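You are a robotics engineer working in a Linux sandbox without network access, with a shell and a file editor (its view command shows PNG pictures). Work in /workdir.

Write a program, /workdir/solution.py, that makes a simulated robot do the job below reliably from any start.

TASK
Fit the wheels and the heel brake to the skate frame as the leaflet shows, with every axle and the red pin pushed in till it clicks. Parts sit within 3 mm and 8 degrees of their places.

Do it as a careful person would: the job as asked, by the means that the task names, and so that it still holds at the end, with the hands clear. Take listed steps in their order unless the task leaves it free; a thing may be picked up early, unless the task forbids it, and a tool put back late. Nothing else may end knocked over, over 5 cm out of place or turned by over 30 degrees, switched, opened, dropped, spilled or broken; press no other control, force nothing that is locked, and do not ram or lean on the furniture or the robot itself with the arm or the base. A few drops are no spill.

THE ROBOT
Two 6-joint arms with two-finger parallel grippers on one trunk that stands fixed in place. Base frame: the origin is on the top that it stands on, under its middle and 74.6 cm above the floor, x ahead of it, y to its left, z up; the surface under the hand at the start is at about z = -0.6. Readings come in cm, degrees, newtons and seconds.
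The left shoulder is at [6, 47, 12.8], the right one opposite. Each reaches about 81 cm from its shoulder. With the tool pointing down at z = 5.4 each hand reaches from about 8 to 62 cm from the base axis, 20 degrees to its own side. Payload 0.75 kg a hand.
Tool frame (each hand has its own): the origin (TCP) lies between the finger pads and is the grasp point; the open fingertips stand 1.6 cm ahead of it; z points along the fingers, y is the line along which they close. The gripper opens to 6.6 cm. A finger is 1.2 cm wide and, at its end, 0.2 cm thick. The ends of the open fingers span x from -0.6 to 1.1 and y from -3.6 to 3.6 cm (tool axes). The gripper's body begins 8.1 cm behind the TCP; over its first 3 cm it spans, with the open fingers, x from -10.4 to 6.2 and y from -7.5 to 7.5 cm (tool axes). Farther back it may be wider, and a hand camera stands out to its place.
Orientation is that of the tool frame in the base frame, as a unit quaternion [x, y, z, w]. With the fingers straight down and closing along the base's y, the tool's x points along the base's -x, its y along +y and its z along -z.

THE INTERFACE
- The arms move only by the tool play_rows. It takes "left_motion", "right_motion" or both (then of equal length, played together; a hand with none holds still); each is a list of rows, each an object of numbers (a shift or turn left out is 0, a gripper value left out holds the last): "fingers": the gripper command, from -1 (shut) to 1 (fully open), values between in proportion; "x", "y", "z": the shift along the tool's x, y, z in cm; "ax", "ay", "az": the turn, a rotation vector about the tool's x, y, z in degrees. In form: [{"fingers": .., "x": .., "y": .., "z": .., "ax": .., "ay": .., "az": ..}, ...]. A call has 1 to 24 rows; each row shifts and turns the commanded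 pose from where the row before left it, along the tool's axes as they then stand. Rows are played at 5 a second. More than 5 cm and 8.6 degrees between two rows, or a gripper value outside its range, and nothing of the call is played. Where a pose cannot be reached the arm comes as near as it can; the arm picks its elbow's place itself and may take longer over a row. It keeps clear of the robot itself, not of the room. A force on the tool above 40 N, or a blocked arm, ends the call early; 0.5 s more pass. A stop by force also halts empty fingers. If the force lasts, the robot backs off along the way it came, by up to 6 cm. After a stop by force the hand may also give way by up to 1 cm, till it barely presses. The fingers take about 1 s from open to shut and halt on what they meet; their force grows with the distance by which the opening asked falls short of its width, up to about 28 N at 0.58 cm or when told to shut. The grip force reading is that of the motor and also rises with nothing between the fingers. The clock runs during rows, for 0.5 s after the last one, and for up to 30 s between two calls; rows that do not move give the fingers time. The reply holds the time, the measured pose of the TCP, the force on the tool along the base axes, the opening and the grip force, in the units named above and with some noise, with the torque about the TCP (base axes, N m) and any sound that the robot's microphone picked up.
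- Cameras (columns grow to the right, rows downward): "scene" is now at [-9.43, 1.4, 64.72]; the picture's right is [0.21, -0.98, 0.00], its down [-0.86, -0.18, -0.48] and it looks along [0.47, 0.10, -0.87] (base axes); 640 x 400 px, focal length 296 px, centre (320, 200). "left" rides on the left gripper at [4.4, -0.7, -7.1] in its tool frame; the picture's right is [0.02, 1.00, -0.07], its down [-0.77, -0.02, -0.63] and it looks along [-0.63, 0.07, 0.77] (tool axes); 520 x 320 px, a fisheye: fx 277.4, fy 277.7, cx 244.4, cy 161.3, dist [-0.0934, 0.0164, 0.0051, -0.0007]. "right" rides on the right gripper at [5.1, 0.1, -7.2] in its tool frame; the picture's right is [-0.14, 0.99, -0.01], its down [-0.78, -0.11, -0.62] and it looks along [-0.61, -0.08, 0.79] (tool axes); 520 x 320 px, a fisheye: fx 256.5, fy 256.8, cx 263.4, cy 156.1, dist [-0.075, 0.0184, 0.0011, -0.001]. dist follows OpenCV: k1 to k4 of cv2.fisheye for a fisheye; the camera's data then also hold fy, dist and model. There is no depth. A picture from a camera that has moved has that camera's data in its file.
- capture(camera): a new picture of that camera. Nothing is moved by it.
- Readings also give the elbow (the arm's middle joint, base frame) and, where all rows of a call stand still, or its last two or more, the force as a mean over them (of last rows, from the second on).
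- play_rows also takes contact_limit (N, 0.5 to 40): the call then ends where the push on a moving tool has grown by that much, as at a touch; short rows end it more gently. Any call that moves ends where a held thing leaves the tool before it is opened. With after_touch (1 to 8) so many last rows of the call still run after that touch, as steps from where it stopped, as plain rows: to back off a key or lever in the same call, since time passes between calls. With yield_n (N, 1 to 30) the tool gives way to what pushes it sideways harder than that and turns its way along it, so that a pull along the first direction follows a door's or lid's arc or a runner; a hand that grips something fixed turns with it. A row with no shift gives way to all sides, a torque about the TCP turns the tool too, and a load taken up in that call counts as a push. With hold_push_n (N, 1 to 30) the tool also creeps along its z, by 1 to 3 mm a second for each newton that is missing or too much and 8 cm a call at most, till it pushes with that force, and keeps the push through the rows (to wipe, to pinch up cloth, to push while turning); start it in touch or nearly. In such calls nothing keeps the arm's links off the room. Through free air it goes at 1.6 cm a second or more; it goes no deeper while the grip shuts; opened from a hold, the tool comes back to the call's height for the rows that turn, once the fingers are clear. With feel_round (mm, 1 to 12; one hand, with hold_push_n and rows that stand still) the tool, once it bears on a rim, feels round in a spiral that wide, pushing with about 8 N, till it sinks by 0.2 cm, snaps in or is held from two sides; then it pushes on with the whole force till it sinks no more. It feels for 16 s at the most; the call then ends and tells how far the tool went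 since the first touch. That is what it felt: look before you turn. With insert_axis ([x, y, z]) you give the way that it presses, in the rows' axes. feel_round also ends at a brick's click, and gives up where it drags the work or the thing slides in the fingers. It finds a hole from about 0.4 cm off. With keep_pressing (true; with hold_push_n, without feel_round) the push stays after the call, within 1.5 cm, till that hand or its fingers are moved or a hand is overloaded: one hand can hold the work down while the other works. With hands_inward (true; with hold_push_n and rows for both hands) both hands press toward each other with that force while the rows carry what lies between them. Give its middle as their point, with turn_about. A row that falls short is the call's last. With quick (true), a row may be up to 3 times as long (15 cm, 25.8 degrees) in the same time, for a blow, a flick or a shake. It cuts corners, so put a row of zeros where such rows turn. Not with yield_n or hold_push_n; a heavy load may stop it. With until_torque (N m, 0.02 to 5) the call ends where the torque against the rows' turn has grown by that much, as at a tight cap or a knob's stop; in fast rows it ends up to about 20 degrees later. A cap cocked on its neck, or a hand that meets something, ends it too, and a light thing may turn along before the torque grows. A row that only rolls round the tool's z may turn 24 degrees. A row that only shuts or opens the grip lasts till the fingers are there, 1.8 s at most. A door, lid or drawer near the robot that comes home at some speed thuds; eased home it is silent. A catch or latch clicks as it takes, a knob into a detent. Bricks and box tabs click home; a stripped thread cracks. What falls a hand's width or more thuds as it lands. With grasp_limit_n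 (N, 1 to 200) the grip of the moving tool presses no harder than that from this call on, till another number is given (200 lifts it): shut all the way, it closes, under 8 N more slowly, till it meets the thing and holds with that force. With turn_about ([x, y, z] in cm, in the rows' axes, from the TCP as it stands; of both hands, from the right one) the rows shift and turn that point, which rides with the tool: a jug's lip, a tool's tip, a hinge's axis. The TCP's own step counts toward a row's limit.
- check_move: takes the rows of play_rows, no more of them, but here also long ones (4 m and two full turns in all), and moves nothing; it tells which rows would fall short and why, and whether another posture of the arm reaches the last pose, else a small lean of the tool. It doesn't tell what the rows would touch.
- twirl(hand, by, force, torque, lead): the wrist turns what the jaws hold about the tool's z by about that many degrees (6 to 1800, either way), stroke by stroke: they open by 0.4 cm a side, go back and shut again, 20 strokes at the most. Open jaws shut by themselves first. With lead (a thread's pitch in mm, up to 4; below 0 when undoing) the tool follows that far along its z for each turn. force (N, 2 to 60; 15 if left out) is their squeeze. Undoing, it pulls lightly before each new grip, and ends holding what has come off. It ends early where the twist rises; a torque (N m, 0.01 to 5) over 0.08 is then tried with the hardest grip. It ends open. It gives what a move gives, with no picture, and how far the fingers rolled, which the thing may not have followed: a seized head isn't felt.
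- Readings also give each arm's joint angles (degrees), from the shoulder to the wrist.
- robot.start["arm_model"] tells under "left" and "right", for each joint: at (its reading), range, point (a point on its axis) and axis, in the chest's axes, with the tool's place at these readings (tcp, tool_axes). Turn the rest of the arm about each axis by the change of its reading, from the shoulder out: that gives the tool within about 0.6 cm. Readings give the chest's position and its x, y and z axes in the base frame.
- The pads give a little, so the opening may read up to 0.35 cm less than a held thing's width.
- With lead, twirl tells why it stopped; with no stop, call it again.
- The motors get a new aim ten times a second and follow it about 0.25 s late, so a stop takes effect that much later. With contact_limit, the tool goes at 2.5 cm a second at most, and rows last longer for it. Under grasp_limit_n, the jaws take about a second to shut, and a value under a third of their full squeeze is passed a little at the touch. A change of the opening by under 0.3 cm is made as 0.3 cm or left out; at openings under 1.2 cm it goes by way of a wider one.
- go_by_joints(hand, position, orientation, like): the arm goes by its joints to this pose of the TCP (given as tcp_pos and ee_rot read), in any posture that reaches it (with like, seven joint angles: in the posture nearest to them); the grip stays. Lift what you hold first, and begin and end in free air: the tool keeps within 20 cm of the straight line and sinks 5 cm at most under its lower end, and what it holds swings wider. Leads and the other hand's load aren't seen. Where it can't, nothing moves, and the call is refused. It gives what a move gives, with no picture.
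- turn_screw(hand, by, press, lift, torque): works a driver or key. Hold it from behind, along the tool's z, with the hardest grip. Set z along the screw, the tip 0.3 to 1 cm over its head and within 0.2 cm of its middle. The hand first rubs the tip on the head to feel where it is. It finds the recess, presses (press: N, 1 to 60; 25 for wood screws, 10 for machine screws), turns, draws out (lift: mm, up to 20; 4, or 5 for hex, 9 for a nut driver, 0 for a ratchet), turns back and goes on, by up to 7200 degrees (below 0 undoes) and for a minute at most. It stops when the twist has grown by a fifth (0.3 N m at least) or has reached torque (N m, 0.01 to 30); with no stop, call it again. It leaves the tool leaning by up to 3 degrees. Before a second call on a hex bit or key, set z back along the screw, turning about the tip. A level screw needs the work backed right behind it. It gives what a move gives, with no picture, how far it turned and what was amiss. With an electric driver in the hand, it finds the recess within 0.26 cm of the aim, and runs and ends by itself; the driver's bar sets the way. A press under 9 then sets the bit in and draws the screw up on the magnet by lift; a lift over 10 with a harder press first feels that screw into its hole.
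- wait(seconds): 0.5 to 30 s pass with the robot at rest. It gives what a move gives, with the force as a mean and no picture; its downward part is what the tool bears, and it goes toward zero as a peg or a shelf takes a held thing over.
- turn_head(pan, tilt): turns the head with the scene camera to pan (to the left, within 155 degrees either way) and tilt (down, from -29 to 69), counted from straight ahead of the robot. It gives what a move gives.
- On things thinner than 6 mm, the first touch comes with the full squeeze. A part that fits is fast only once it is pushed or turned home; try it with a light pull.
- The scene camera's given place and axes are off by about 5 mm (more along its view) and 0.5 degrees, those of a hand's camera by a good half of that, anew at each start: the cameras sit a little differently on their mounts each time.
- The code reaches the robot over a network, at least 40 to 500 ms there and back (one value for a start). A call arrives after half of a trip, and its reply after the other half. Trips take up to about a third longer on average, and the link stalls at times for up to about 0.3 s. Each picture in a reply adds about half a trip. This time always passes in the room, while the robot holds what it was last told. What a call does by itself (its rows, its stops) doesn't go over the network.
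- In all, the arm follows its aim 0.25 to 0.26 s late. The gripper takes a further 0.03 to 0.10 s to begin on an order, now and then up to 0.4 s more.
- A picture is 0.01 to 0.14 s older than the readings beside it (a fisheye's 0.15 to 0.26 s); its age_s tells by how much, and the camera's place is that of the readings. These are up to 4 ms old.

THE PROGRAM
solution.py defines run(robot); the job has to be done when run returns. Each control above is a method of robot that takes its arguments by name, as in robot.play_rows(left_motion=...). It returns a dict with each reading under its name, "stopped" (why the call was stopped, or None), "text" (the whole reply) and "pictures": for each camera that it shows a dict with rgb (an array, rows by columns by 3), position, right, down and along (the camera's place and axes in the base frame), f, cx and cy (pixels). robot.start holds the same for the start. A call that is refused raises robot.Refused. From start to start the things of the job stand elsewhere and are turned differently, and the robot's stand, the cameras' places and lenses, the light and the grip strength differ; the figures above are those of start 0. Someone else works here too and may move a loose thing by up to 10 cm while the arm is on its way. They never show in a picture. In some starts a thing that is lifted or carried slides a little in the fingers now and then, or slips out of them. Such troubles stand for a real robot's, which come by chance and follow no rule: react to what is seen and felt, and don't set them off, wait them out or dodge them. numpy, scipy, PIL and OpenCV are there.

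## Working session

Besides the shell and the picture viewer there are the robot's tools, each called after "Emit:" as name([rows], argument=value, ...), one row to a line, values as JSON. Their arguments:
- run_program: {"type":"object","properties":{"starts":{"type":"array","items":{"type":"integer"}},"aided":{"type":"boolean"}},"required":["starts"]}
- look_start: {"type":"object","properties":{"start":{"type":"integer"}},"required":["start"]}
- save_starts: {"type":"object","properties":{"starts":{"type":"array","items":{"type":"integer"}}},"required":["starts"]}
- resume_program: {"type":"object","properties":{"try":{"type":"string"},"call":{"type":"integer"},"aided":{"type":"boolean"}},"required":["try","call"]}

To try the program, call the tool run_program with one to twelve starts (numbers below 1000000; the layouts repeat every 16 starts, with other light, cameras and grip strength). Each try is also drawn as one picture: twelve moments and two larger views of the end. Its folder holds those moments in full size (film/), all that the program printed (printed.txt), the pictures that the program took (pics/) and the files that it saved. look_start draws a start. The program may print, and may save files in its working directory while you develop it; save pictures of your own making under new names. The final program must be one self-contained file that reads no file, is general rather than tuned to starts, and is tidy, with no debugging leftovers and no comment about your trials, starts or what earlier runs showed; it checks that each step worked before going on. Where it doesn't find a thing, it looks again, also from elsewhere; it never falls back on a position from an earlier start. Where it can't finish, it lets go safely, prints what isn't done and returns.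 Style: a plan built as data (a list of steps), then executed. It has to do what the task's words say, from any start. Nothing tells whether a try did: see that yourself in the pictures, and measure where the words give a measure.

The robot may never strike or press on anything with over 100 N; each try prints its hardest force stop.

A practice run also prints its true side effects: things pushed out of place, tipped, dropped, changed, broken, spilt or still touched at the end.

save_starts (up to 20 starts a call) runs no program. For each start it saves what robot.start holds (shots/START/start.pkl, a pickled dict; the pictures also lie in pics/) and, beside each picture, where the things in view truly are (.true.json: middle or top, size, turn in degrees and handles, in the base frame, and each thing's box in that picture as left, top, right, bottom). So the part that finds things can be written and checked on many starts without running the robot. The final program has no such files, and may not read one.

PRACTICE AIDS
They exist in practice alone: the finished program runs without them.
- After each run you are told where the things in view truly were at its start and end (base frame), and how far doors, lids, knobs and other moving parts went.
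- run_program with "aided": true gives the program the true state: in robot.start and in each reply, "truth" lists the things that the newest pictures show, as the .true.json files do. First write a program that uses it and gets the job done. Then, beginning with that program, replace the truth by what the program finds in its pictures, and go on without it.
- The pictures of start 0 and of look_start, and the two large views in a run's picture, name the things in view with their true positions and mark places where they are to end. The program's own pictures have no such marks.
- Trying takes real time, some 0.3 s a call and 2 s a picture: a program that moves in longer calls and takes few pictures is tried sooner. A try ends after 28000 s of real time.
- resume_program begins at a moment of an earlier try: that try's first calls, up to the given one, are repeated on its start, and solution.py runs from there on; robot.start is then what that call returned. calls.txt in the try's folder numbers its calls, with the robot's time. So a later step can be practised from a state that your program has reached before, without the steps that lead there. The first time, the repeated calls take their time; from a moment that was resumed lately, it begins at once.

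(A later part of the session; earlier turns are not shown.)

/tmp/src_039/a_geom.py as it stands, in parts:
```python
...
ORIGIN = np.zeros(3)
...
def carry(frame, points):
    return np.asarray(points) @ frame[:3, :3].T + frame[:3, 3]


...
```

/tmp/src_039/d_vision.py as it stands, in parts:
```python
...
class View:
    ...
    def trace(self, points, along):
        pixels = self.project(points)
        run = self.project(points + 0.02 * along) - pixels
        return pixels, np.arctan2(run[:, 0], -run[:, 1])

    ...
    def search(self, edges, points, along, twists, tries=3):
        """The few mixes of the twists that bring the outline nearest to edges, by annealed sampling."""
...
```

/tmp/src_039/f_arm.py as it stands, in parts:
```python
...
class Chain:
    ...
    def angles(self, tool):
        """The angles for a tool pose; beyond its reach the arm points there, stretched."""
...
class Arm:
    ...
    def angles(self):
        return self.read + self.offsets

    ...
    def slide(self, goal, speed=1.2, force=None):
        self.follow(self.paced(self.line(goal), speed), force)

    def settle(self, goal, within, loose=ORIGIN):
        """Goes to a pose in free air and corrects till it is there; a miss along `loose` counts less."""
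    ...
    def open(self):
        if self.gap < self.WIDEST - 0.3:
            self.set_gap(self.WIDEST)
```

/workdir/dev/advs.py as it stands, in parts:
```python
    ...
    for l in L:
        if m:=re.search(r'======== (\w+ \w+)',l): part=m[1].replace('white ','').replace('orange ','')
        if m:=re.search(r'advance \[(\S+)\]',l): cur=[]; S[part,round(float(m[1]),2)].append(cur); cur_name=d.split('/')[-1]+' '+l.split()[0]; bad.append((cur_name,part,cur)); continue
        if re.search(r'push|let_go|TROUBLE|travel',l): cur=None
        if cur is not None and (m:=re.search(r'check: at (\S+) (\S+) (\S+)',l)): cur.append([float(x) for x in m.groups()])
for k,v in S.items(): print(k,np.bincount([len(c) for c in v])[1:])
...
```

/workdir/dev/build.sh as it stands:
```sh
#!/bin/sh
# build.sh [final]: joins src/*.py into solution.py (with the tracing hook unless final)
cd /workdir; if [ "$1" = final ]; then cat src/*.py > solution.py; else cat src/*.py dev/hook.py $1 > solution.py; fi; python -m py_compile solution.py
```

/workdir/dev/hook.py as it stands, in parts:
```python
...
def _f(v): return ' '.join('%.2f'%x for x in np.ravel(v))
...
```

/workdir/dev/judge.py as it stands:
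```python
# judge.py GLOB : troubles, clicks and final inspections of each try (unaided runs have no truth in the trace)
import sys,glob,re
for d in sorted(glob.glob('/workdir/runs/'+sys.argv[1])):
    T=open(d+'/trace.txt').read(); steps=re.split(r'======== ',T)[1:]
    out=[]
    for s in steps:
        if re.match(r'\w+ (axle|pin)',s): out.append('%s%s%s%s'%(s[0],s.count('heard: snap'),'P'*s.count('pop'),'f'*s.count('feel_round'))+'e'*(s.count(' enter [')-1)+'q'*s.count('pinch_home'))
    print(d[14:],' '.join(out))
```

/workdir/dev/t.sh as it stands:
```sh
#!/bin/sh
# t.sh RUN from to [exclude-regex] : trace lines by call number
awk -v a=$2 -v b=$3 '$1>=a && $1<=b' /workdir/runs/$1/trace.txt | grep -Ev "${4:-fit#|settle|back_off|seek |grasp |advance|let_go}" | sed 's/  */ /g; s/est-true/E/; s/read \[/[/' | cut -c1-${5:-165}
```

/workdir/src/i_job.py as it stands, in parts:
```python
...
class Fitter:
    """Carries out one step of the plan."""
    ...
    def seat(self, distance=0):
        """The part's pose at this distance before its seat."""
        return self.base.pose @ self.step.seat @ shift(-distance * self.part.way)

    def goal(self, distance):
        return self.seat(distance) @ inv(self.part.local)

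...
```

Emit:
run_program(starts=[300,301,302,303,304,305,306,307], aided=false)

```text
start 300: the program ran to its end; ended at 1257 s after 635 calls; force stops 0; side effects: none; picture: runs/041_start300/film.png
truly, at the start (base frame, cm): white wheel middle [31.1, 27.8, 3.4], turned -46.0 degrees; orange wheel middle [26.3, 23.0, 3.6], turned -46.0 degrees; orange wheel middle [24.7, 34.3, 3.6], turned -46.0 degrees; white wheel middle [19.8, 29.6, 3.4], turned -46.0 degrees; brake holder middle [33.0, -30.5, 1.1], turned -108.0 degrees; brake pad middle [47.3, -25.2, 1.1], turned -43.0 degrees; gold axle middle [17.4, -25.7, 1.2], turned -73.0 degrees; gold axle middle [18.6, -29.5, 1.2], turned -73.0 degrees; gold axle middle [19.8, -33.3, 1.2], turned -73.0 degrees; black axle middle [21.3, -37.0, 1.2], turned -73.0 degrees; red pin middle [22.5, -40.9, 1.1], turned -73.0 degrees; axle rest middle [19.6, -33.4, 0.3], turned -73.0 degrees; wheel rack middle [25.6, 28.6, 0.5], turned -46.0 degrees; skate leaflet middle [62.1, -2.5, 12.5], turned -88.0 degrees
truly, at the end (base frame, cm): white wheel middle [34.5, 9.8, 5.8], turned -82.0 degrees; orange wheel middle [36.7, -5.6, 5.8], turned -82.0 degrees; orange wheel middle [35.6, 2.1, 5.8], turned -82.0 degrees; white wheel middle [37.8, -13.3, 5.8], turned -82.0 degrees; brake holder middle [38.3, -17.2, 5.7], turned -81.0 degrees; brake pad middle [38.7, -19.9, 7.3], turned -81.0 degrees; gold axle middle [33.7, 9.7, 5.8], turned -82.0 degrees; gold axle middle [34.8, 2.0, 5.8], turned -82.0 degrees; gold axle middle [35.9, -5.7, 5.8], turned -82.0 degrees; black axle middle [37.0, -13.4, 5.8], turned -82.0 degrees; red pin middle [38.0, -20.0, 6.5], turned -81.0 degrees; axle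 rest middle [19.6, -33.7, 0.3], turned -73.0 degrees; wheel rack middle [25.4, 28.6, 0.5], turned -46.0 degrees
Done: white wheel into place 4
Done: orange wheel into place 3
Done: orange wheel into place 2
Done: white wheel into place 1
gold axle through wheel 1: the gold axle doesn't go in; trying again
Done: gold axle through wheel 1
gold axle through wheel 2: the gold axle doesn't go in; trying again
Done: gold axle through wheel 2
Done: gold axle through wheel 3
Done: brake holder onto the heel
Done: black axle through the holder and wheel 4
Done: brake pad into the holder
Done: red pin through the holder and the pad

start 301: the program ran to its end; ended at 1118 s after 637 calls; force stops 0; side effects: none; picture: runs/041_start301/film.png
truly, at the start (base frame, cm): white wheel middle [29.6, 25.3, 3.2], turned 71.0 degrees; orange wheel middle [23.1, 27.4, 3.4], turned 71.0 degrees; orange wheel middle [32.6, 33.9, 3.4], turned 71.0 degrees; white wheel middle [26.2, 36.2, 3.2], turned 71.0 degrees; brake holder middle [39.5, -20.9, 0.9], turned -90.0 degrees; brake pad middle [46.8, -27.6, 0.9], turned -104.0 degrees; gold axle middle [22.0, -10.3, 1.0], turned -69.0 degrees; gold axle middle [23.4, -14.0, 1.0], turned -69.0 degrees; gold axle middle [26.6, -21.4, 1.0], turned -69.0 degrees; black axle middle [24.8, -17.8, 1.0], turned -69.0 degrees; red pin middle [28.0, -25.1, 0.9], turned -69.0 degrees; axle rest middle [24.6, -17.9, 0.1], turned -69.0 degrees; skate leaflet middle [55.1, -0.9, 12.3], turned -95.0 degrees; wheel rack middle [27.9, 30.8, 0.3], turned -109.0 degrees
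truly, at the end (base frame, cm): white wheel middle [35.9, -2.2, 5.6], turned 86.0 degrees; orange wheel middle [36.5, 5.5, 5.6], turned 85.0 degrees; orange wheel middle [37.1, 13.3, 5.6], turned 86.0 degrees; white wheel middle [37.7, 21.1, 5.6], turned 86.0 degrees; brake holder middle [35.6, -6.1, 5.5], turned -94.0 degrees; brake pad middle [35.5, -8.8, 7.1], turned -94.0 degrees; gold axle middle [37.0, 21.1, 5.6], turned -94.0 degrees; gold axle middle [36.4, 13.3, 5.6], turned -94.0 degrees; gold axle middle [35.8, 5.6, 5.6], turned -94.0 degrees; black axle middle [35.2, -2.2, 5.6], turned -94.0 degrees; red pin middle [34.7, -8.8, 6.3], turned -94.0 degrees; wheel rack middle [27.8, 30.8, 0.3], turned -109.0 degrees; axle rest middle [24.7, -18.5, 0.1], turned -70.0 degrees
Done: white wheel into place 4
Done: orange wheel into place 3
Done: orange wheel into place 2
Done: white wheel into place 1
Done: gold axle through wheel 1
Done: gold axle through wheel 2
Done: gold axle through wheel 3
Done: brake holder onto the heel
Done: black axle through the holder and wheel 4
Done: brake pad into the holder
Done: red pin through the holder and the pad

start 302: the program ran to its end; ended at 1034 s after 517 calls; force stops 0; side effects: none; picture: runs/041_start302/film.png
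truly, at the start (base frame, cm): white wheel middle [42.4, 39.9, 4.1], turned 120.0 degrees; orange wheel middle [36.5, 36.4, 4.3], turned 120.0 degrees; orange wheel middle [37.7, 47.9, 4.3], turned -59.0 degrees; white wheel middle [31.9, 44.4, 4.1], turned 120.0 degrees; brake holder middle [32.5, -15.5, 1.8], turned -105.0 degrees; brake pad middle [25.8, -26.9, 1.8], turned -134.0 degrees; gold axle middle [10.2, -14.4, 1.9], turned -112.0 degrees; gold axle middle [8.7, -18.1, 1.9], turned -112.0 degrees; gold axle middle [7.2, -21.8, 1.9], turned -112.0 degrees; black axle middle [6.0, -25.7, 1.9], turned -112.0 degrees; red pin middle [4.5, -29.4, 1.8], turned -112.0 degrees; skate leaflet middle [57.3, -10.4, 13.2], turned -88.0 degrees; wheel rack middle [37.1, 42.2, 1.2], turned -60.0 degrees; axle rest middle [7.0, -21.8, 1.0], turned -112.0 degrees
truly, at the end (base frame, cm): white wheel middle [27.1, -3.1, 6.5], turned 81.0 degrees; orange wheel middle [28.4, 4.6, 6.5], turned 80.0 degrees; orange wheel middle [29.7, 12.2, 6.5], turned -100.0 degrees; white wheel middle [31.1, 19.9, 6.5], turned 80.0 degrees; brake holder middle [26.4, -7.0, 6.4], turned -99.0 degrees; brake pad middle [25.9, -9.7, 8.0], turned -99.0 degrees; gold axle middle [30.3, 20.0, 6.5], turned -100.0 degrees; gold axle middle [29.0, 12.4, 6.5], turned -100.0 degrees; gold axle middle [27.7, 4.7, 6.5], turned -100.0 degrees; black axle middle [26.3, -3.0, 6.5], turned -100.0 degrees; red pin middle [25.2, -9.5, 7.2], turned -98.0 degrees; wheel rack middle [36.8, 42.1, 1.2], turned -59.0 degrees; axle rest middle [6.9, -22.1, 1.0], turned -112.0 degrees
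Done: white wheel into place 4
Done: orange wheel into place 3
Done: orange wheel into place 2
Done: white wheel into place 1
Done: gold axle through wheel 1
Done: gold axle through wheel 2
Done: gold axle through wheel 3
Done: brake holder onto the heel
Done: black axle through the holder and wheel 4
Done: brake pad into the holder
Done: red pin through the holder and the pad

start 303: the program ran to its end; ended at 1033 s after 583 calls; force stops 0; side effects: none; picture: runs/041_start303/film.png
truly, at the start (base frame, cm): white wheel middle [51.2, 27.7, 3.5], turned 74.0 degrees; orange wheel middle [44.6, 29.5, 3.8], turned 74.0 degrees; orange wheel middle [53.7, 36.5, 3.8], turned 74.0 degrees; white wheel middle [47.2, 38.4, 3.5], turned 74.0 degrees; brake holder middle [26.9, -16.9, 1.2], turned -123.0 degrees; brake pad middle [35.4, -29.5, 1.3], turned -54.0 degrees; gold axle middle [5.0, -10.4, 1.4], turned -62.0 degrees; gold axle middle [11.0, -20.9, 1.4], turned -62.0 degrees; gold axle middle [8.8, -17.5, 1.4], turned -62.0 degrees; black axle middle [6.9, -14.0, 1.4], turned -63.0 degrees; red pin middle [12.9, -24.4, 1.3], turned -62.0 degrees; axle rest middle [8.6, -17.6, 0.4], turned -62.0 degrees; wheel rack middle [49.2, 33.1, 0.7], turned -106.0 degrees; skate leaflet middle [64.2, -2.7, 12.6], turned -103.0 degrees
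truly, at the end (base frame, cm): white wheel middle [31.7, 0.7, 6.0], turned 79.0 degrees; orange wheel middle [33.2, 8.4, 6.0], turned 80.0 degrees; orange wheel middle [34.6, 16.1, 6.0], turned -100.0 degrees; white wheel middle [36.0, 23.8, 6.0], turned -100.0 degrees; brake holder middle [31.0, -3.0, 5.8], turned -100.0 degrees; brake pad middle [30.6, -5.6, 7.5], turned -100.0 degrees; gold axle middle [32.4, 8.6, 6.0], turned -101.0 degrees; gold axle middle [35.3, 23.9, 6.0], turned -101.0 degrees; gold axle middle [33.9, 16.2, 6.0], turned -101.0 degrees; black axle middle [31.0, 0.9, 6.0], turned -101.0 degrees; red pin middle [29.9, -5.6, 6.6], turned -100.0 degrees; wheel rack middle [49.0, 33.2, 0.7], turned -106.0 degrees; axle rest middle [8.8, -18.0, 0.4], turned -62.0 degrees
Done: white wheel into place 4
Done: orange wheel into place 3
Done: orange wheel into place 2
Done: white wheel into place 1
Done: gold axle through wheel 1
Done: gold axle through wheel 2
Done: gold axle through wheel 3
Done: brake holder onto the heel
Done: black axle through the holder and wheel 4
Done: brake pad into the holder
Done: red pin through the holder and the pad

start 304: the program ran to its end; ended at 1064 s after 537 calls; force stops 0; side effects: none; picture: runs/041_start304/film.png
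truly, at the start (base frame, cm): white wheel middle [38.5, 29.1, 3.6], turned 81.0 degrees; orange wheel middle [31.8, 30.2, 3.8], turned 81.0 degrees; orange wheel middle [40.0, 38.3, 3.8], turned -100.0 degrees; white wheel middle [33.3, 39.3, 3.6], turned 81.0 degrees; brake holder middle [31.6, -16.8, 1.2], turned -91.0 degrees; brake pad middle [42.0, -26.9, 1.3], turned -109.0 degrees; gold axle middle [22.4, -7.1, 1.4], turned -90.0 degrees; gold axle middle [22.4, -11.1, 1.4], turned -90.0 degrees; gold axle middle [22.4, -15.1, 1.4], turned -90.0 degrees; black axle middle [22.8, -19.1, 1.4], turned -90.0 degrees; red pin middle [22.8, -23.1, 1.3], turned -90.0 degrees; axle rest middle [22.2, -15.1, 0.4], turned -90.0 degrees; wheel rack middle [35.9, 34.3, 0.7], turned -99.0 degrees; skate leaflet middle [61.5, 5.3, 12.7], turned -75.0 degrees
truly, at the end (base frame, cm): white wheel middle [29.5, -2.0, 6.0], turned 100.0 degrees; orange wheel middle [28.2, 5.7, 6.0], turned 99.0 degrees; orange wheel middle [26.9, 13.3, 6.0], turned -81.0 degrees; white wheel middle [25.6, 21.1, 6.0], turned 99.0 degrees; brake holder middle [30.1, -5.8, 5.8], turned -80.0 degrees; brake pad middle [30.6, -8.4, 7.5], turned -80.0 degrees; gold axle middle [24.9, 20.9, 6.0], turned -81.0 degrees; gold axle middle [26.2, 13.2, 6.0], turned -81.0 degrees; gold axle middle [27.5, 5.5, 6.0], turned -81.0 degrees; black axle middle [28.7, -2.2, 6.0], turned -81.0 degrees; red pin middle [29.9, -8.6, 6.7], turned -80.0 degrees; wheel rack middle [35.7, 34.4, 0.7], turned -99.0 degrees; axle rest middle [22.1, -15.6, 0.4], turned -90.0 degrees
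Done: white wheel into place 4
Done: orange wheel into place 3
Done: orange wheel into place 2
Done: white wheel into place 1
Done: gold axle through wheel 1
Done: gold axle through wheel 2
Done: gold axle through wheel 3
Done: brake holder onto the heel
Done: black axle through the holder and wheel 4
Done: brake pad into the holder
Done: red pin through the holder and the pad

start 305: the program ran to its end; ended at 1022 s after 544 calls; force stops 0; side effects: none; picture: runs/041_start305/film.png
truly, at the start (base frame, cm): white wheel middle [34.8, 31.4, 3.3], turned 58.0 degrees; orange wheel middle [29.0, 35.0, 3.6], turned 58.0 degrees; orange wheel middle [39.7, 39.2, 3.6], turned -122.0 degrees; white wheel middle [33.9, 42.8, 3.3], turned 58.0 degrees; brake holder middle [36.0, -21.9, 1.0], turned -100.0 degrees; brake pad middle [47.1, -17.1, 1.1], turned -69.0 degrees; gold axle middle [24.4, -21.0, 1.2], turned -118.0 degrees; gold axle middle [22.5, -24.6, 1.2], turned -118.0 degrees; gold axle middle [20.6, -28.1, 1.2], turned -118.0 degrees; black axle middle [19.0, -31.8, 1.2], turned -118.0 degrees; red pin middle [17.2, -35.3, 1.1], turned -118.0 degrees; skate leaflet middle [60.2, 7.9, 12.4], turned -81.0 degrees; axle rest middle [20.4, -28.0, 0.2], turned -118.0 degrees; wheel rack middle [34.4, 37.1, 0.5], turned -122.0 degrees
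truly, at the end (base frame, cm): white wheel middle [37.7, 19.7, 5.8], turned -98.0 degrees; orange wheel middle [36.5, 12.0, 5.8], turned -99.0 degrees; orange wheel middle [35.4, 4.3, 5.8], turned 81.0 degrees; white wheel middle [34.2, -3.4, 5.8], turned -99.0 degrees; brake holder middle [33.6, -7.2, 5.6], turned -98.0 degrees; brake pad middle [33.2, -9.9, 7.3], turned -98.0 degrees; gold axle middle [37.0, 19.8, 5.8], turned -99.0 degrees; gold axle middle [35.8, 12.1, 5.8], turned -99.0 degrees; gold axle middle [34.6, 4.4, 5.8], turned -99.0 degrees; black axle middle [33.4, -3.3, 5.8], turned -99.0 degrees; red pin middle [32.5, -9.8, 6.4], turned -98.0 degrees; wheel rack middle [34.3, 37.2, 0.5], turned -122.0 degrees; axle rest middle [20.2, -28.5, 0.2], turned -118.0 degrees
Done: white wheel into place 4
orange wheel into place 3: stopped in row 7 (left hand): the held thing left the tool; the commanded pose is now the measured one; trying again
Done: orange wheel into place 3
Done: orange wheel into place 2
Done: white wheel into place 1
Done: gold axle through wheel 1
Done: gold axle through wheel 2
Done: gold axle through wheel 3
Done: brake holder onto the heel
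Done: black axle through the holder and wheel 4
Done: brake pad into the holder
Done: red pin through the holder and the pad

start 306: the program ran to its end; ended at 1041 s after 530 calls; force stops 0; side effects: none; picture: runs/041_start306/film.png
truly, at the start (base frame, cm): white wheel middle [47.8, 18.5, 3.7], turned 58.0 degrees; orange wheel middle [42.2, 22.2, 3.9], turned -122.0 degrees; orange wheel middle [52.7, 26.2, 3.9], turned 58.0 degrees; white wheel middle [47.0, 29.9, 3.7], turned 58.0 degrees; brake holder middle [29.2, -24.9, 1.4], turned -138.0 degrees; brake pad middle [27.5, -36.7, 1.4], turned -106.0 degrees; gold axle middle [12.6, -7.9, 1.5], turned -108.0 degrees; gold axle middle [11.4, -11.7, 1.5], turned -108.0 degrees; gold axle middle [10.1, -15.5, 1.5], turned -108.0 degrees; black axle middle [9.2, -19.4, 1.5], turned -108.0 degrees; red pin middle [8.0, -23.2, 1.4], turned -108.0 degrees; skate leaflet middle [51.8, -11.7, 12.8], turned -114.0 degrees; axle rest middle [9.9, -15.4, 0.6], turned -108.0 degrees; wheel rack middle [47.4, 24.2, 0.8], turned -122.0 degrees
truly, at the end (base frame, cm): white wheel middle [34.1, 13.5, 6.1], turned -103.0 degrees; orange wheel middle [32.4, 5.9, 6.1], turned -103.0 degrees; orange wheel middle [30.6, -1.6, 6.1], turned -103.0 degrees; white wheel middle [28.9, -9.3, 6.1], turned -103.0 degrees; brake holder middle [28.0, -13.0, 6.0], turned -102.0 degrees; brake pad middle [27.4, -15.7, 7.6], turned -102.0 degrees; gold axle middle [33.4, 13.7, 6.1], turned -103.0 degrees; gold axle middle [31.6, 6.1, 6.1], turned -103.0 degrees; gold axle middle [29.9, -1.5, 6.1], turned -103.0 degrees; black axle middle [28.2, -9.1, 6.1], turned -103.0 degrees; red pin middle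 [26.8, -15.5, 6.8], turned -102.0 degrees; axle rest middle [9.9, -15.9, 0.6], turned -108.0 degrees; wheel rack middle [47.1, 24.4, 0.8], turned -123.0 degrees
Done: white wheel into place 4
Done: orange wheel into place 3
Done: orange wheel into place 2
white wheel into place 1: stopped in row 10 (left hand): the held thing left the tool; the commanded pose is now the measured one; trying again
Done: white wheel into place 1
Done: gold axle through wheel 1
Done: gold axle through wheel 2
Done: gold axle through wheel 3
Done: brake holder onto the heel
Done: black axle through the holder and wheel 4
Done: brake pad into the holder
Done: red pin through the holder and the pad

start 307: the program ran to its end; ended at 1015 s after 538 calls; force stops 0; side effects: none; picture: runs/041_start307/film.png
truly, at the start (base frame, cm): white wheel middle [26.7, 52.8, 4.2], turned 119.0 degrees; orange wheel middle [20.8, 49.4, 4.4], turned 119.0 degrees; orange wheel middle [22.3, 60.8, 4.4], turned 119.0 degrees; white wheel middle [16.3, 57.6, 4.2], turned 119.0 degrees; brake holder middle [35.8, -9.1, 1.8], turned -78.0 degrees; brake pad middle [46.9, -2.2, 1.9], turned -63.0 degrees; gold axle middle [19.8, -20.2, 2.0], turned -96.0 degrees; gold axle middle [20.6, -8.3, 2.0], turned -96.0 degrees; gold axle middle [19.8, -16.2, 2.0], turned -96.0 degrees; black axle middle [20.2, -12.2, 2.0], turned -96.0 degrees; red pin middle [19.4, -24.2, 1.9], turned -96.0 degrees; skate leaflet middle [44.1, 23.7, 13.3], turned -85.0 degrees; axle rest middle [19.6, -16.2, 1.0], turned -96.0 degrees; wheel rack middle [21.5, 55.2, 1.3], turned -61.0 degrees
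truly, at the end (base frame, cm): white wheel middle [30.2, 9.8, 6.6], turned 102.0 degrees; orange wheel middle [27.0, 25.1, 6.6], turned 102.0 degrees; orange wheel middle [28.6, 17.5, 6.6], turned -78.0 degrees; white wheel middle [25.4, 32.7, 6.6], turned -78.0 degrees; brake holder middle [31.0, 6.0, 6.4], turned -78.0 degrees; brake pad middle [31.6, 3.4, 8.1], turned -77.0 degrees; gold axle middle [27.9, 17.3, 6.6], turned -78.0 degrees; gold axle middle [24.7, 32.6, 6.6], turned -78.0 degrees; gold axle middle [26.3, 25.0, 6.6], turned -78.0 degrees; black axle middle [29.5, 9.7, 6.6], turned -78.0 degrees; red pin middle [30.9, 3.2, 7.3], turned -77.0 degrees; wheel rack middle [21.3, 55.1, 1.3], turned -61.0 degrees; skate leaflet middle [44.1, 23.7, 13.3], turned -85.0 degrees; axle rest middle [19.6, -16.7, 1.0], turned -96.0 degrees
Done: white wheel into place 4
Done: orange wheel into place 3
Done: orange wheel into place 2
Done: white wheel into place 1
Done: gold axle through wheel 1
Done: gold axle through wheel 2
Done: gold axle through wheel 3
Done: brake holder onto the heel
Done: black axle through the holder and wheel 4
Done: brake pad into the holder
Done: red pin through the holder and the pad
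```

```bash
cd /workdir && cp -r src /tmp/src_041; python dev/judge.py '041*'; n=$(grep 'TROUBLE.*go in' runs/041_start300/trace.txt | head -1 | awk '{print $1}'); dev/t.sh 041_start300 $((n-42)) $((n+16)) 'agreed|settle|fit#|slide' | cut -c1-125
```

```text
041_start300 g1ffffee g1fffffee g1 b1 r1
041_start301 g1ffee g1 g1q b1f r1
041_start302 g1 g1 g1 b1 r1
041_start303 g1 g1 g1fe b1 r1
041_start304 g1 g1 g1f b1 r1
041_start305 g1f g1 g1 b1f r1
041_start306 g1 g1fe g1 b1 r1
041_start307 g1 g1 g1 b1 r1
 168 check: at -3.70 -0.00 0.01 0.45 3.77 1.76 | hand 0.04 -0.00 -0.16 -0.10 3.96 0.15 gap 1.46 
 168 advance [3.42]
 168 enter []
 174 check: at -3.96 0.12 0.35 0.53 0.51 0.05 | hand 0.04 -0.00 -0.16 -0.10 3.94 0.17 gap 1.46 
 179 check: at -3.97 0.11 0.24 0.75 0.35 0.12 | hand 0.04 -0.01 -0.16 -0.00 3.95 0.38 gap 1.46 
 183 check: at -3.97 0.11 0.24 0.54 0.07 0.33 | hand 0.04 -0.00 -0.15 -0.02 3.88 0.32 gap 1.46 
 186 check: at -3.94 0.10 0.05 0.53 0.47 0.32 | hand 0.04 -0.00 -0.15 -0.04 3.94 0.30 gap 1.46 
 188 check: at -3.96 0.04 0.18 0.11 0.37 0.17 | hand 0.04 0.00 -0.15 -0.05 3.97 0.26 gap 1.46 
 190 check: at -3.96 0.02 0.19 0.07 0.37 0.24 | hand 0.04 -0.01 -0.14 -0.07 3.98 0.27 gap 1.46 
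 190 feel_round [0.12]
 194 check: at -3.96 0.06 0.25 0.14 0.21 0.31 | hand 0.04 -0.00 -0.15 -0.17 3.88 0.06 gap 1.46 
 196 check: at -3.97 0.08 0.30 0.45 0.50 0.08 | hand 0.04 -0.00 -0.15 -0.17 3.79 0.04 gap 1.46 
 196 feel_round [0.22]
 200 check: at -3.96 0.08 0.34 0.26 0.09 0.41 | hand 0.04 -0.01 -0.16 -0.27 3.59 -0.13 gap 1.46 
 200 feel_round [0.32]
 204 check: at -3.95 0.06 0.30 0.12 0.05 0.57 | hand 0.04 -0.00 -0.19 -0.45 3.31 -0.51 gap 1.46 
 204 feel_round [0.45]
 208 check: at -3.02 -0.12 0.78 0.25 -13.68 -3.13 | hand -0.01 0.00 -0.07 -0.17 -10.60 -0.28 gap 1.46 
 208 TROUBLE the gold axle doesn't go in
 208 back_off []
 209 travel: right q [ 74 51 49 -11 65 71] at [25.3 8.3 7.8]
 210 check: at -6.15 -0.01 0.42 0.11 0.05 0.06 | hand -0.01 0.01 -0.07 -0.16 -10.52 -0.26 gap 1.46 
 214 check: at -4.56 0.04 0.08 0.23 0.08 0.03 | hand -0.02 0.01 -0.06 -0.16 -10.64 -0.30 gap 1.46 
 214 enter []
 219 check: at -3.89 0.07 0.14 0.03 0.55 -0.02 | hand -0.01 0.01 -0.06 -0.18 -10.50 -0.34 gap 1.46 
 222 check: at -3.74 -0.01 0.02 -0.02 0.47 0.08 | hand -0.02 0.01 -0.05 -0.20 -10.27 -0.41 gap 1.46 
 222 advance [3.42]
 224 check: at -3.70 0.07 -0.02 -0.25 0.73 0.31 | hand -0.02 0.02 -0.04 -0.25 -10.05 -0.58 gap 1.46 
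```

```bash
cd /workdir && cat > dev/lands.py <<'E'
# lands.py GLOB... : number of landings per enter, and how it ended
import sys,glob,re,collections,numpy as np
S=collections.defaultdict(list)
for g in sys.argv[1:]:
  for d in sorted(glob.glob('/workdir/runs/'+g)):
    cur=None
    for l in open(d+'/trace.txt'):
        if m:=re.search(r'======== (\w+ \w+)',l): part=m[1].replace('white ','').replace('orange ','')
        if ' enter [' in l: cur=[]; S[part].append(cur); continue
        if re.search(r'advance|TROUBLE|feel',l): cur=None
        if cur is not None and (m:=re.search(r'check: at (\S+) (\S+) (\S+)',l)): cur.append([float(x) for x in m.groups()])
for k,v in S.items():
    v=[c for c in v if c]; ax=0 if 'axle' in k or 'pin' in k else 2; lim={'gold axle':3.77,'black axle':4.49,'red pin':4.49,'wheel':1.55,'brake holder':2.05,'brake pad':1.85}[k]
    first=np.array([c[0] for c in v]); hit=abs(first[:,ax])<lim
    print(k,len(v),'first in %d'%hit.sum(),'last in %d'%sum(abs(c[-1][ax])<lim for c in v),'miss mean',first[~hit].mean(0).round(2) if (~hit).any() else '','sd',first[~hit].std(0).round(2) if (~hit).any() else '')
E
python dev/lands.py '03[789]*' '041*'
cat > dev/x_land.py <<'E'

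# ---- experiment: where a slide lands in free air
_LOG=open('land.txt','w'); _enter0=Fitter.enter
def _enter(s):
    arm,part=s.hold.arm,s.part
    if part.clicks and not hasattr(s,'tested'):
        s.tested=1; R=s.seat()[:3,:3]; d=part.free[1]; L=part.free[1]-0.4
        tip=lambda dist:(carry(part.pose,L*X)-carry(s.seat(dist),L*X))@R
        for k in range(3):
            arm.settle(s.goal(d+1.2),0.07,s.way); a=tip(d+1.2)
            arm.slide(s.goal(d+0.6),0.25,ORIGIN); b=tip(d+0.6)
            arm.slide(s.goal(d),0.25,ORIGIN); c=tip(d)
            print(part.name.split()[0],arm.side,'%.0f'%arm.angles[2],'|',_f([*a,*b,*c]),file=_LOG,flush=True)
    _enter0(s)
Fitter.enter=_enter
E
dev/build.sh dev/x_land.py
```

```text
wheel 128 first in 115 last in 118 miss mean [ 0.   -0.11  1.68] sd [0.04 0.09 0.13]
gold axle 105 first in 59 last in 79 miss mean [-3.9   0.1   0.11] sd [0.1  0.13 0.24]
brake holder 32 first in 31 last in 32 miss mean [0.25 0.06 2.24] sd [0. 0. 0.]
black axle 32 first in 29 last in 32 miss mean [-4.58  0.13  0.17] sd [0.01 0.09 0.01]
brake pad 40 first in 33 last in 37 miss mean [0.08 0.1  1.94] sd [0.13 0.11 0.07]
red pin 41 first in 30 last in 32 miss mean [-4.63  0.03 -0.01] sd [0.1  0.13 0.15]
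```

Emit:
run_program(starts=[300,301], aided=true)

```text
start 300: the program ran to its end; ended at 1337 s after 670 calls; force stops 0; side effects: none; picture: runs/042_start300/film.png
truly, at the start (base frame, cm): white wheel middle [31.1, 27.8, 3.4], turned -46.0 degrees; orange wheel middle [26.3, 23.0, 3.6], turned -46.0 degrees; orange wheel middle [24.7, 34.3, 3.6], turned -46.0 degrees; white wheel middle [19.8, 29.6, 3.4], turned -46.0 degrees; brake holder middle [33.0, -30.5, 1.1], turned -108.0 degrees; brake pad middle [47.3, -25.2, 1.1], turned -43.0 degrees; gold axle middle [17.4, -25.7, 1.2], turned -73.0 degrees; gold axle middle [18.6, -29.5, 1.2], turned -73.0 degrees; gold axle middle [19.8, -33.3, 1.2], turned -73.0 degrees; black axle middle [21.3, -37.0, 1.2], turned -73.0 degrees; red pin middle [22.5, -40.9, 1.1], turned -73.0 degrees; axle rest middle [19.6, -33.4, 0.3], turned -73.0 degrees; wheel rack middle [25.6, 28.6, 0.5], turned -46.0 degrees; skate leaflet middle [62.1, -2.5, 12.5], turned -88.0 degrees
truly, at the end (base frame, cm): white wheel middle [34.5, 9.8, 5.8], turned -82.0 degrees; orange wheel middle [36.7, -5.6, 5.8], turned -82.0 degrees; orange wheel middle [35.6, 2.1, 5.8], turned -82.0 degrees; white wheel middle [37.8, -13.3, 5.8], turned -82.0 degrees; brake holder middle [38.3, -17.2, 5.7], turned -81.0 degrees; brake pad middle [38.7, -19.8, 7.3], turned -82.0 degrees; gold axle middle [33.7, 9.7, 5.8], turned -82.0 degrees; gold axle middle [34.8, 2.0, 5.8], turned -82.0 degrees; gold axle middle [35.9, -5.7, 5.8], turned -82.0 degrees; black axle middle [37.0, -13.4, 5.8], turned -82.0 degrees; red pin middle [38.0, -20.0, 6.5], turned -81.0 degrees; axle rest middle [19.6, -33.8, 0.3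], turned -73.0 degrees; wheel rack middle [25.3, 28.8, 0.5], turned -45.0 degrees
Done: white wheel into place 4
Done: orange wheel into place 3
Done: orange wheel into place 2
Done: white wheel into place 1
Done: gold axle through wheel 1
gold axle through wheel 2: the gold axle doesn't go in; trying again
gold axle through wheel 2: the gold axle doesn't go in; trying again
Done: gold axle through wheel 2
Done: gold axle through wheel 3
Done: brake holder onto the heel
Done: black axle through the holder and wheel 4
Done: brake pad into the holder
Done: red pin through the holder and the pad

start 301: the program ran to its end; ended at 1106 s after 637 calls; force stops 0; side effects: none; picture: runs/042_start301/film.png
truly, at the start (base frame, cm): white wheel middle [29.6, 25.3, 3.2], turned 71.0 degrees; orange wheel middle [23.1, 27.4, 3.4], turned 71.0 degrees; orange wheel middle [32.6, 33.9, 3.4], turned 71.0 degrees; white wheel middle [26.2, 36.2, 3.2], turned 71.0 degrees; brake holder middle [39.5, -20.9, 0.9], turned -90.0 degrees; brake pad middle [46.8, -27.6, 0.9], turned -104.0 degrees; gold axle middle [22.0, -10.3, 1.0], turned -69.0 degrees; gold axle middle [23.4, -14.0, 1.0], turned -69.0 degrees; gold axle middle [26.6, -21.4, 1.0], turned -69.0 degrees; black axle middle [24.8, -17.8, 1.0], turned -69.0 degrees; red pin middle [28.0, -25.1, 0.9], turned -69.0 degrees; axle rest middle [24.6, -17.9, 0.1], turned -69.0 degrees; skate leaflet middle [55.1, -0.9, 12.3], turned -95.0 degrees; wheel rack middle [27.9, 30.8, 0.3], turned -109.0 degrees
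truly, at the end (base frame, cm): white wheel middle [35.9, -2.3, 5.6], turned 86.0 degrees; orange wheel middle [36.5, 5.5, 5.6], turned 85.0 degrees; orange wheel middle [37.1, 13.3, 5.6], turned 86.0 degrees; white wheel middle [37.7, 21.1, 5.6], turned 86.0 degrees; brake holder middle [35.6, -6.2, 5.5], turned -94.0 degrees; brake pad middle [35.5, -8.9, 7.1], turned 87.0 degrees; gold axle middle [37.0, 21.1, 5.6], turned -94.0 degrees; gold axle middle [36.4, 13.3, 5.6], turned -94.0 degrees; gold axle middle [35.8, 5.6, 5.6], turned -94.0 degrees; black axle middle [35.2, -2.2, 5.6], turned -94.0 degrees; red pin middle [34.8, -8.8, 6.3], turned -94.0 degrees; wheel rack middle [27.3, 31.0, 0.3], turned -108.0 degrees; axle rest middle [24.8, -18.7, 0.1], turned -70.0 degrees
Done: white wheel into place 4
Done: orange wheel into place 3
Done: orange wheel into place 2
Done: white wheel into place 1
Done: gold axle through wheel 1
Done: gold axle through wheel 2
Done: gold axle through wheel 3
Done: brake holder onto the heel
Done: black axle through the holder and wheel 4
Done: brake pad into the holder
red pin through the holder and the pad: the red pin hasn't clicked home; trying again
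Done: red pin through the holder and the pad
```

```bash
cd /workdir && ls runs | tail -15 && cat dev/x_land.py && for d in runs/042_*; do echo $d; cat $d/land.txt; done; wc -l src/*.py; diff -r src /tmp/src_041 && echo same
```

```text
039_start235
040_start111
040_start115
040_start12
040_start3
041_start300
041_start301
041_start302
041_start303
041_start304
041_start305
041_start306
041_start307
042_start300
042_start301

# ---- experiment: where a slide lands in free air
_LOG=open('land.txt','w'); _enter0=Fitter.enter
def _enter(s):
    arm,part=s.hold.arm,s.part
    if part.clicks and not hasattr(s,'tested'):
        s.tested=1; R=s.seat()[:3,:3]; d=part.free[1]; L=part.free[1]-0.4
        tip=lambda dist:(carry(part.pose,L*X)-carry(s.seat(dist),L*X))@R
        for k in range(3):
            arm.settle(s.goal(d+1.2),0.07,s.way); a=tip(d+1.2)
            arm.slide(s.goal(d+0.6),0.25,ORIGIN); b=tip(d+0.6)
            arm.slide(s.goal(d),0.25,ORIGIN); c=tip(d)
            print(part.name.split()[0],arm.side,'%.0f'%arm.angles[2],'|',_f([*a,*b,*c]),file=_LOG,flush=True)
    _enter0(s)
Fitter.enter=_enter
runs/042_start300
gold right 53 | -0.02 -0.00 -0.03 0.00 -0.03 0.50 0.08 0.02 0.58
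gold right 53 | 0.00 0.04 0.06 0.06 -0.01 0.39 0.09 0.06 0.49
gold right 54 | 0.00 -0.10 0.02 0.00 0.01 0.37 -0.03 -0.01 0.38
gold right 65 | -0.08 0.00 0.01 -0.09 -0.18 0.17 -0.03 -0.04 0.47
gold right 65 | -0.04 -0.10 0.00 0.01 0.03 0.35 -0.06 -0.05 0.47
gold right 65 | 0.02 0.04 0.01 -0.07 -0.14 0.34 -0.05 -0.08 0.51
gold right 72 | 0.01 0.05 0.09 0.01 0.04 0.09 0.08 0.01 0.15
gold right 73 | 0.03 -0.03 -0.07 -0.00 0.02 0.05 0.01 0.08 0.11
gold right 73 | 0.05 -0.02 0.01 0.04 0.00 0.15 0.00 0.02 0.10
black right 77 | -0.07 -0.00 -0.06 -0.02 -0.08 0.17 0.05 -0.12 0.21
black right 77 | -0.02 -0.03 -0.01 0.09 -0.12 0.22 0.03 -0.01 0.20
black right 77 | 0.03 0.01 0.05 0.00 -0.01 0.15 0.07 -0.11 0.19
red right 109 | -0.06 0.00 -0.01 0.06 0.01 0.00 0.10 -0.10 0.00
red right 109 | 0.08 -0.06 0.02 0.06 0.06 0.04 0.12 0.04 0.12
red right 109 | -0.10 0.02 0.02 -0.05 0.09 0.00 -0.00 0.03 -0.02
runs/042_start301
gold right 43 | 0.03 -0.02 -0.05 0.15 -0.06 0.41 -0.09 0.12 0.47
gold right 43 | 0.09 -0.02 -0.04 -0.10 0.13 0.52 -0.23 0.29 0.94
gold right 43 | 0.14 -0.06 0.13 -0.20 0.05 0.27 -0.10 -0.05 0.13
gold right 52 | 0.04 -0.00 0.02 -0.06 -0.07 -0.00 0.05 0.01 0.10
gold right 52 | 0.02 0.02 0.01 -0.12 0.01 0.02 -0.12 0.24 0.00
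gold right 51 | -0.12 -0.01 -0.05 0.14 -0.03 0.02 0.27 -0.09 0.20
gold right 56 | 0.01 0.07 -0.04 -0.05 -0.10 0.12 -0.05 0.10 0.34
gold right 56 | -0.01 0.01 -0.00 -0.10 -0.19 0.00 -0.03 -0.03 0.20
gold right 57 | 0.01 0.01 -0.01 0.06 -0.12 -0.04 0.15 -0.28 -0.08
black right 67 | 0.04 0.00 -0.07 -0.13 -0.13 0.12 -0.17 -0.07 0.05
black right 66 | -0.08 -0.08 -0.01 -0.10 -0.03 0.11 -0.01 0.08 0.14
black right 66 | 0.09 0.02 -0.04 -0.15 0.11 0.08 -0.08 0.02 0.12
red right 84 | 0.13 -0.04 0.05 -0.01 -0.00 0.04 -0.05 0.00 0.20
red right 84 | -0.02 0.03 -0.01 -0.09 -0.06 0.06 -0.03 0.05 0.14
red right 84 | -0.10 0.03 -0.05 -0.03 0.03 0.07 -0.06 0.14 0.17
   85 src/a_geom.py
  184 src/b_shapes.py
  102 src/c_models.py
  254 src/d_vision.py
  239 src/e_things.py
  157 src/e_zlookout.py
  274 src/f_arm.py
   60 src/g_calibration.py
  284 src/h_bench.py
  458 src/i_job.py
 2097 total
same
```

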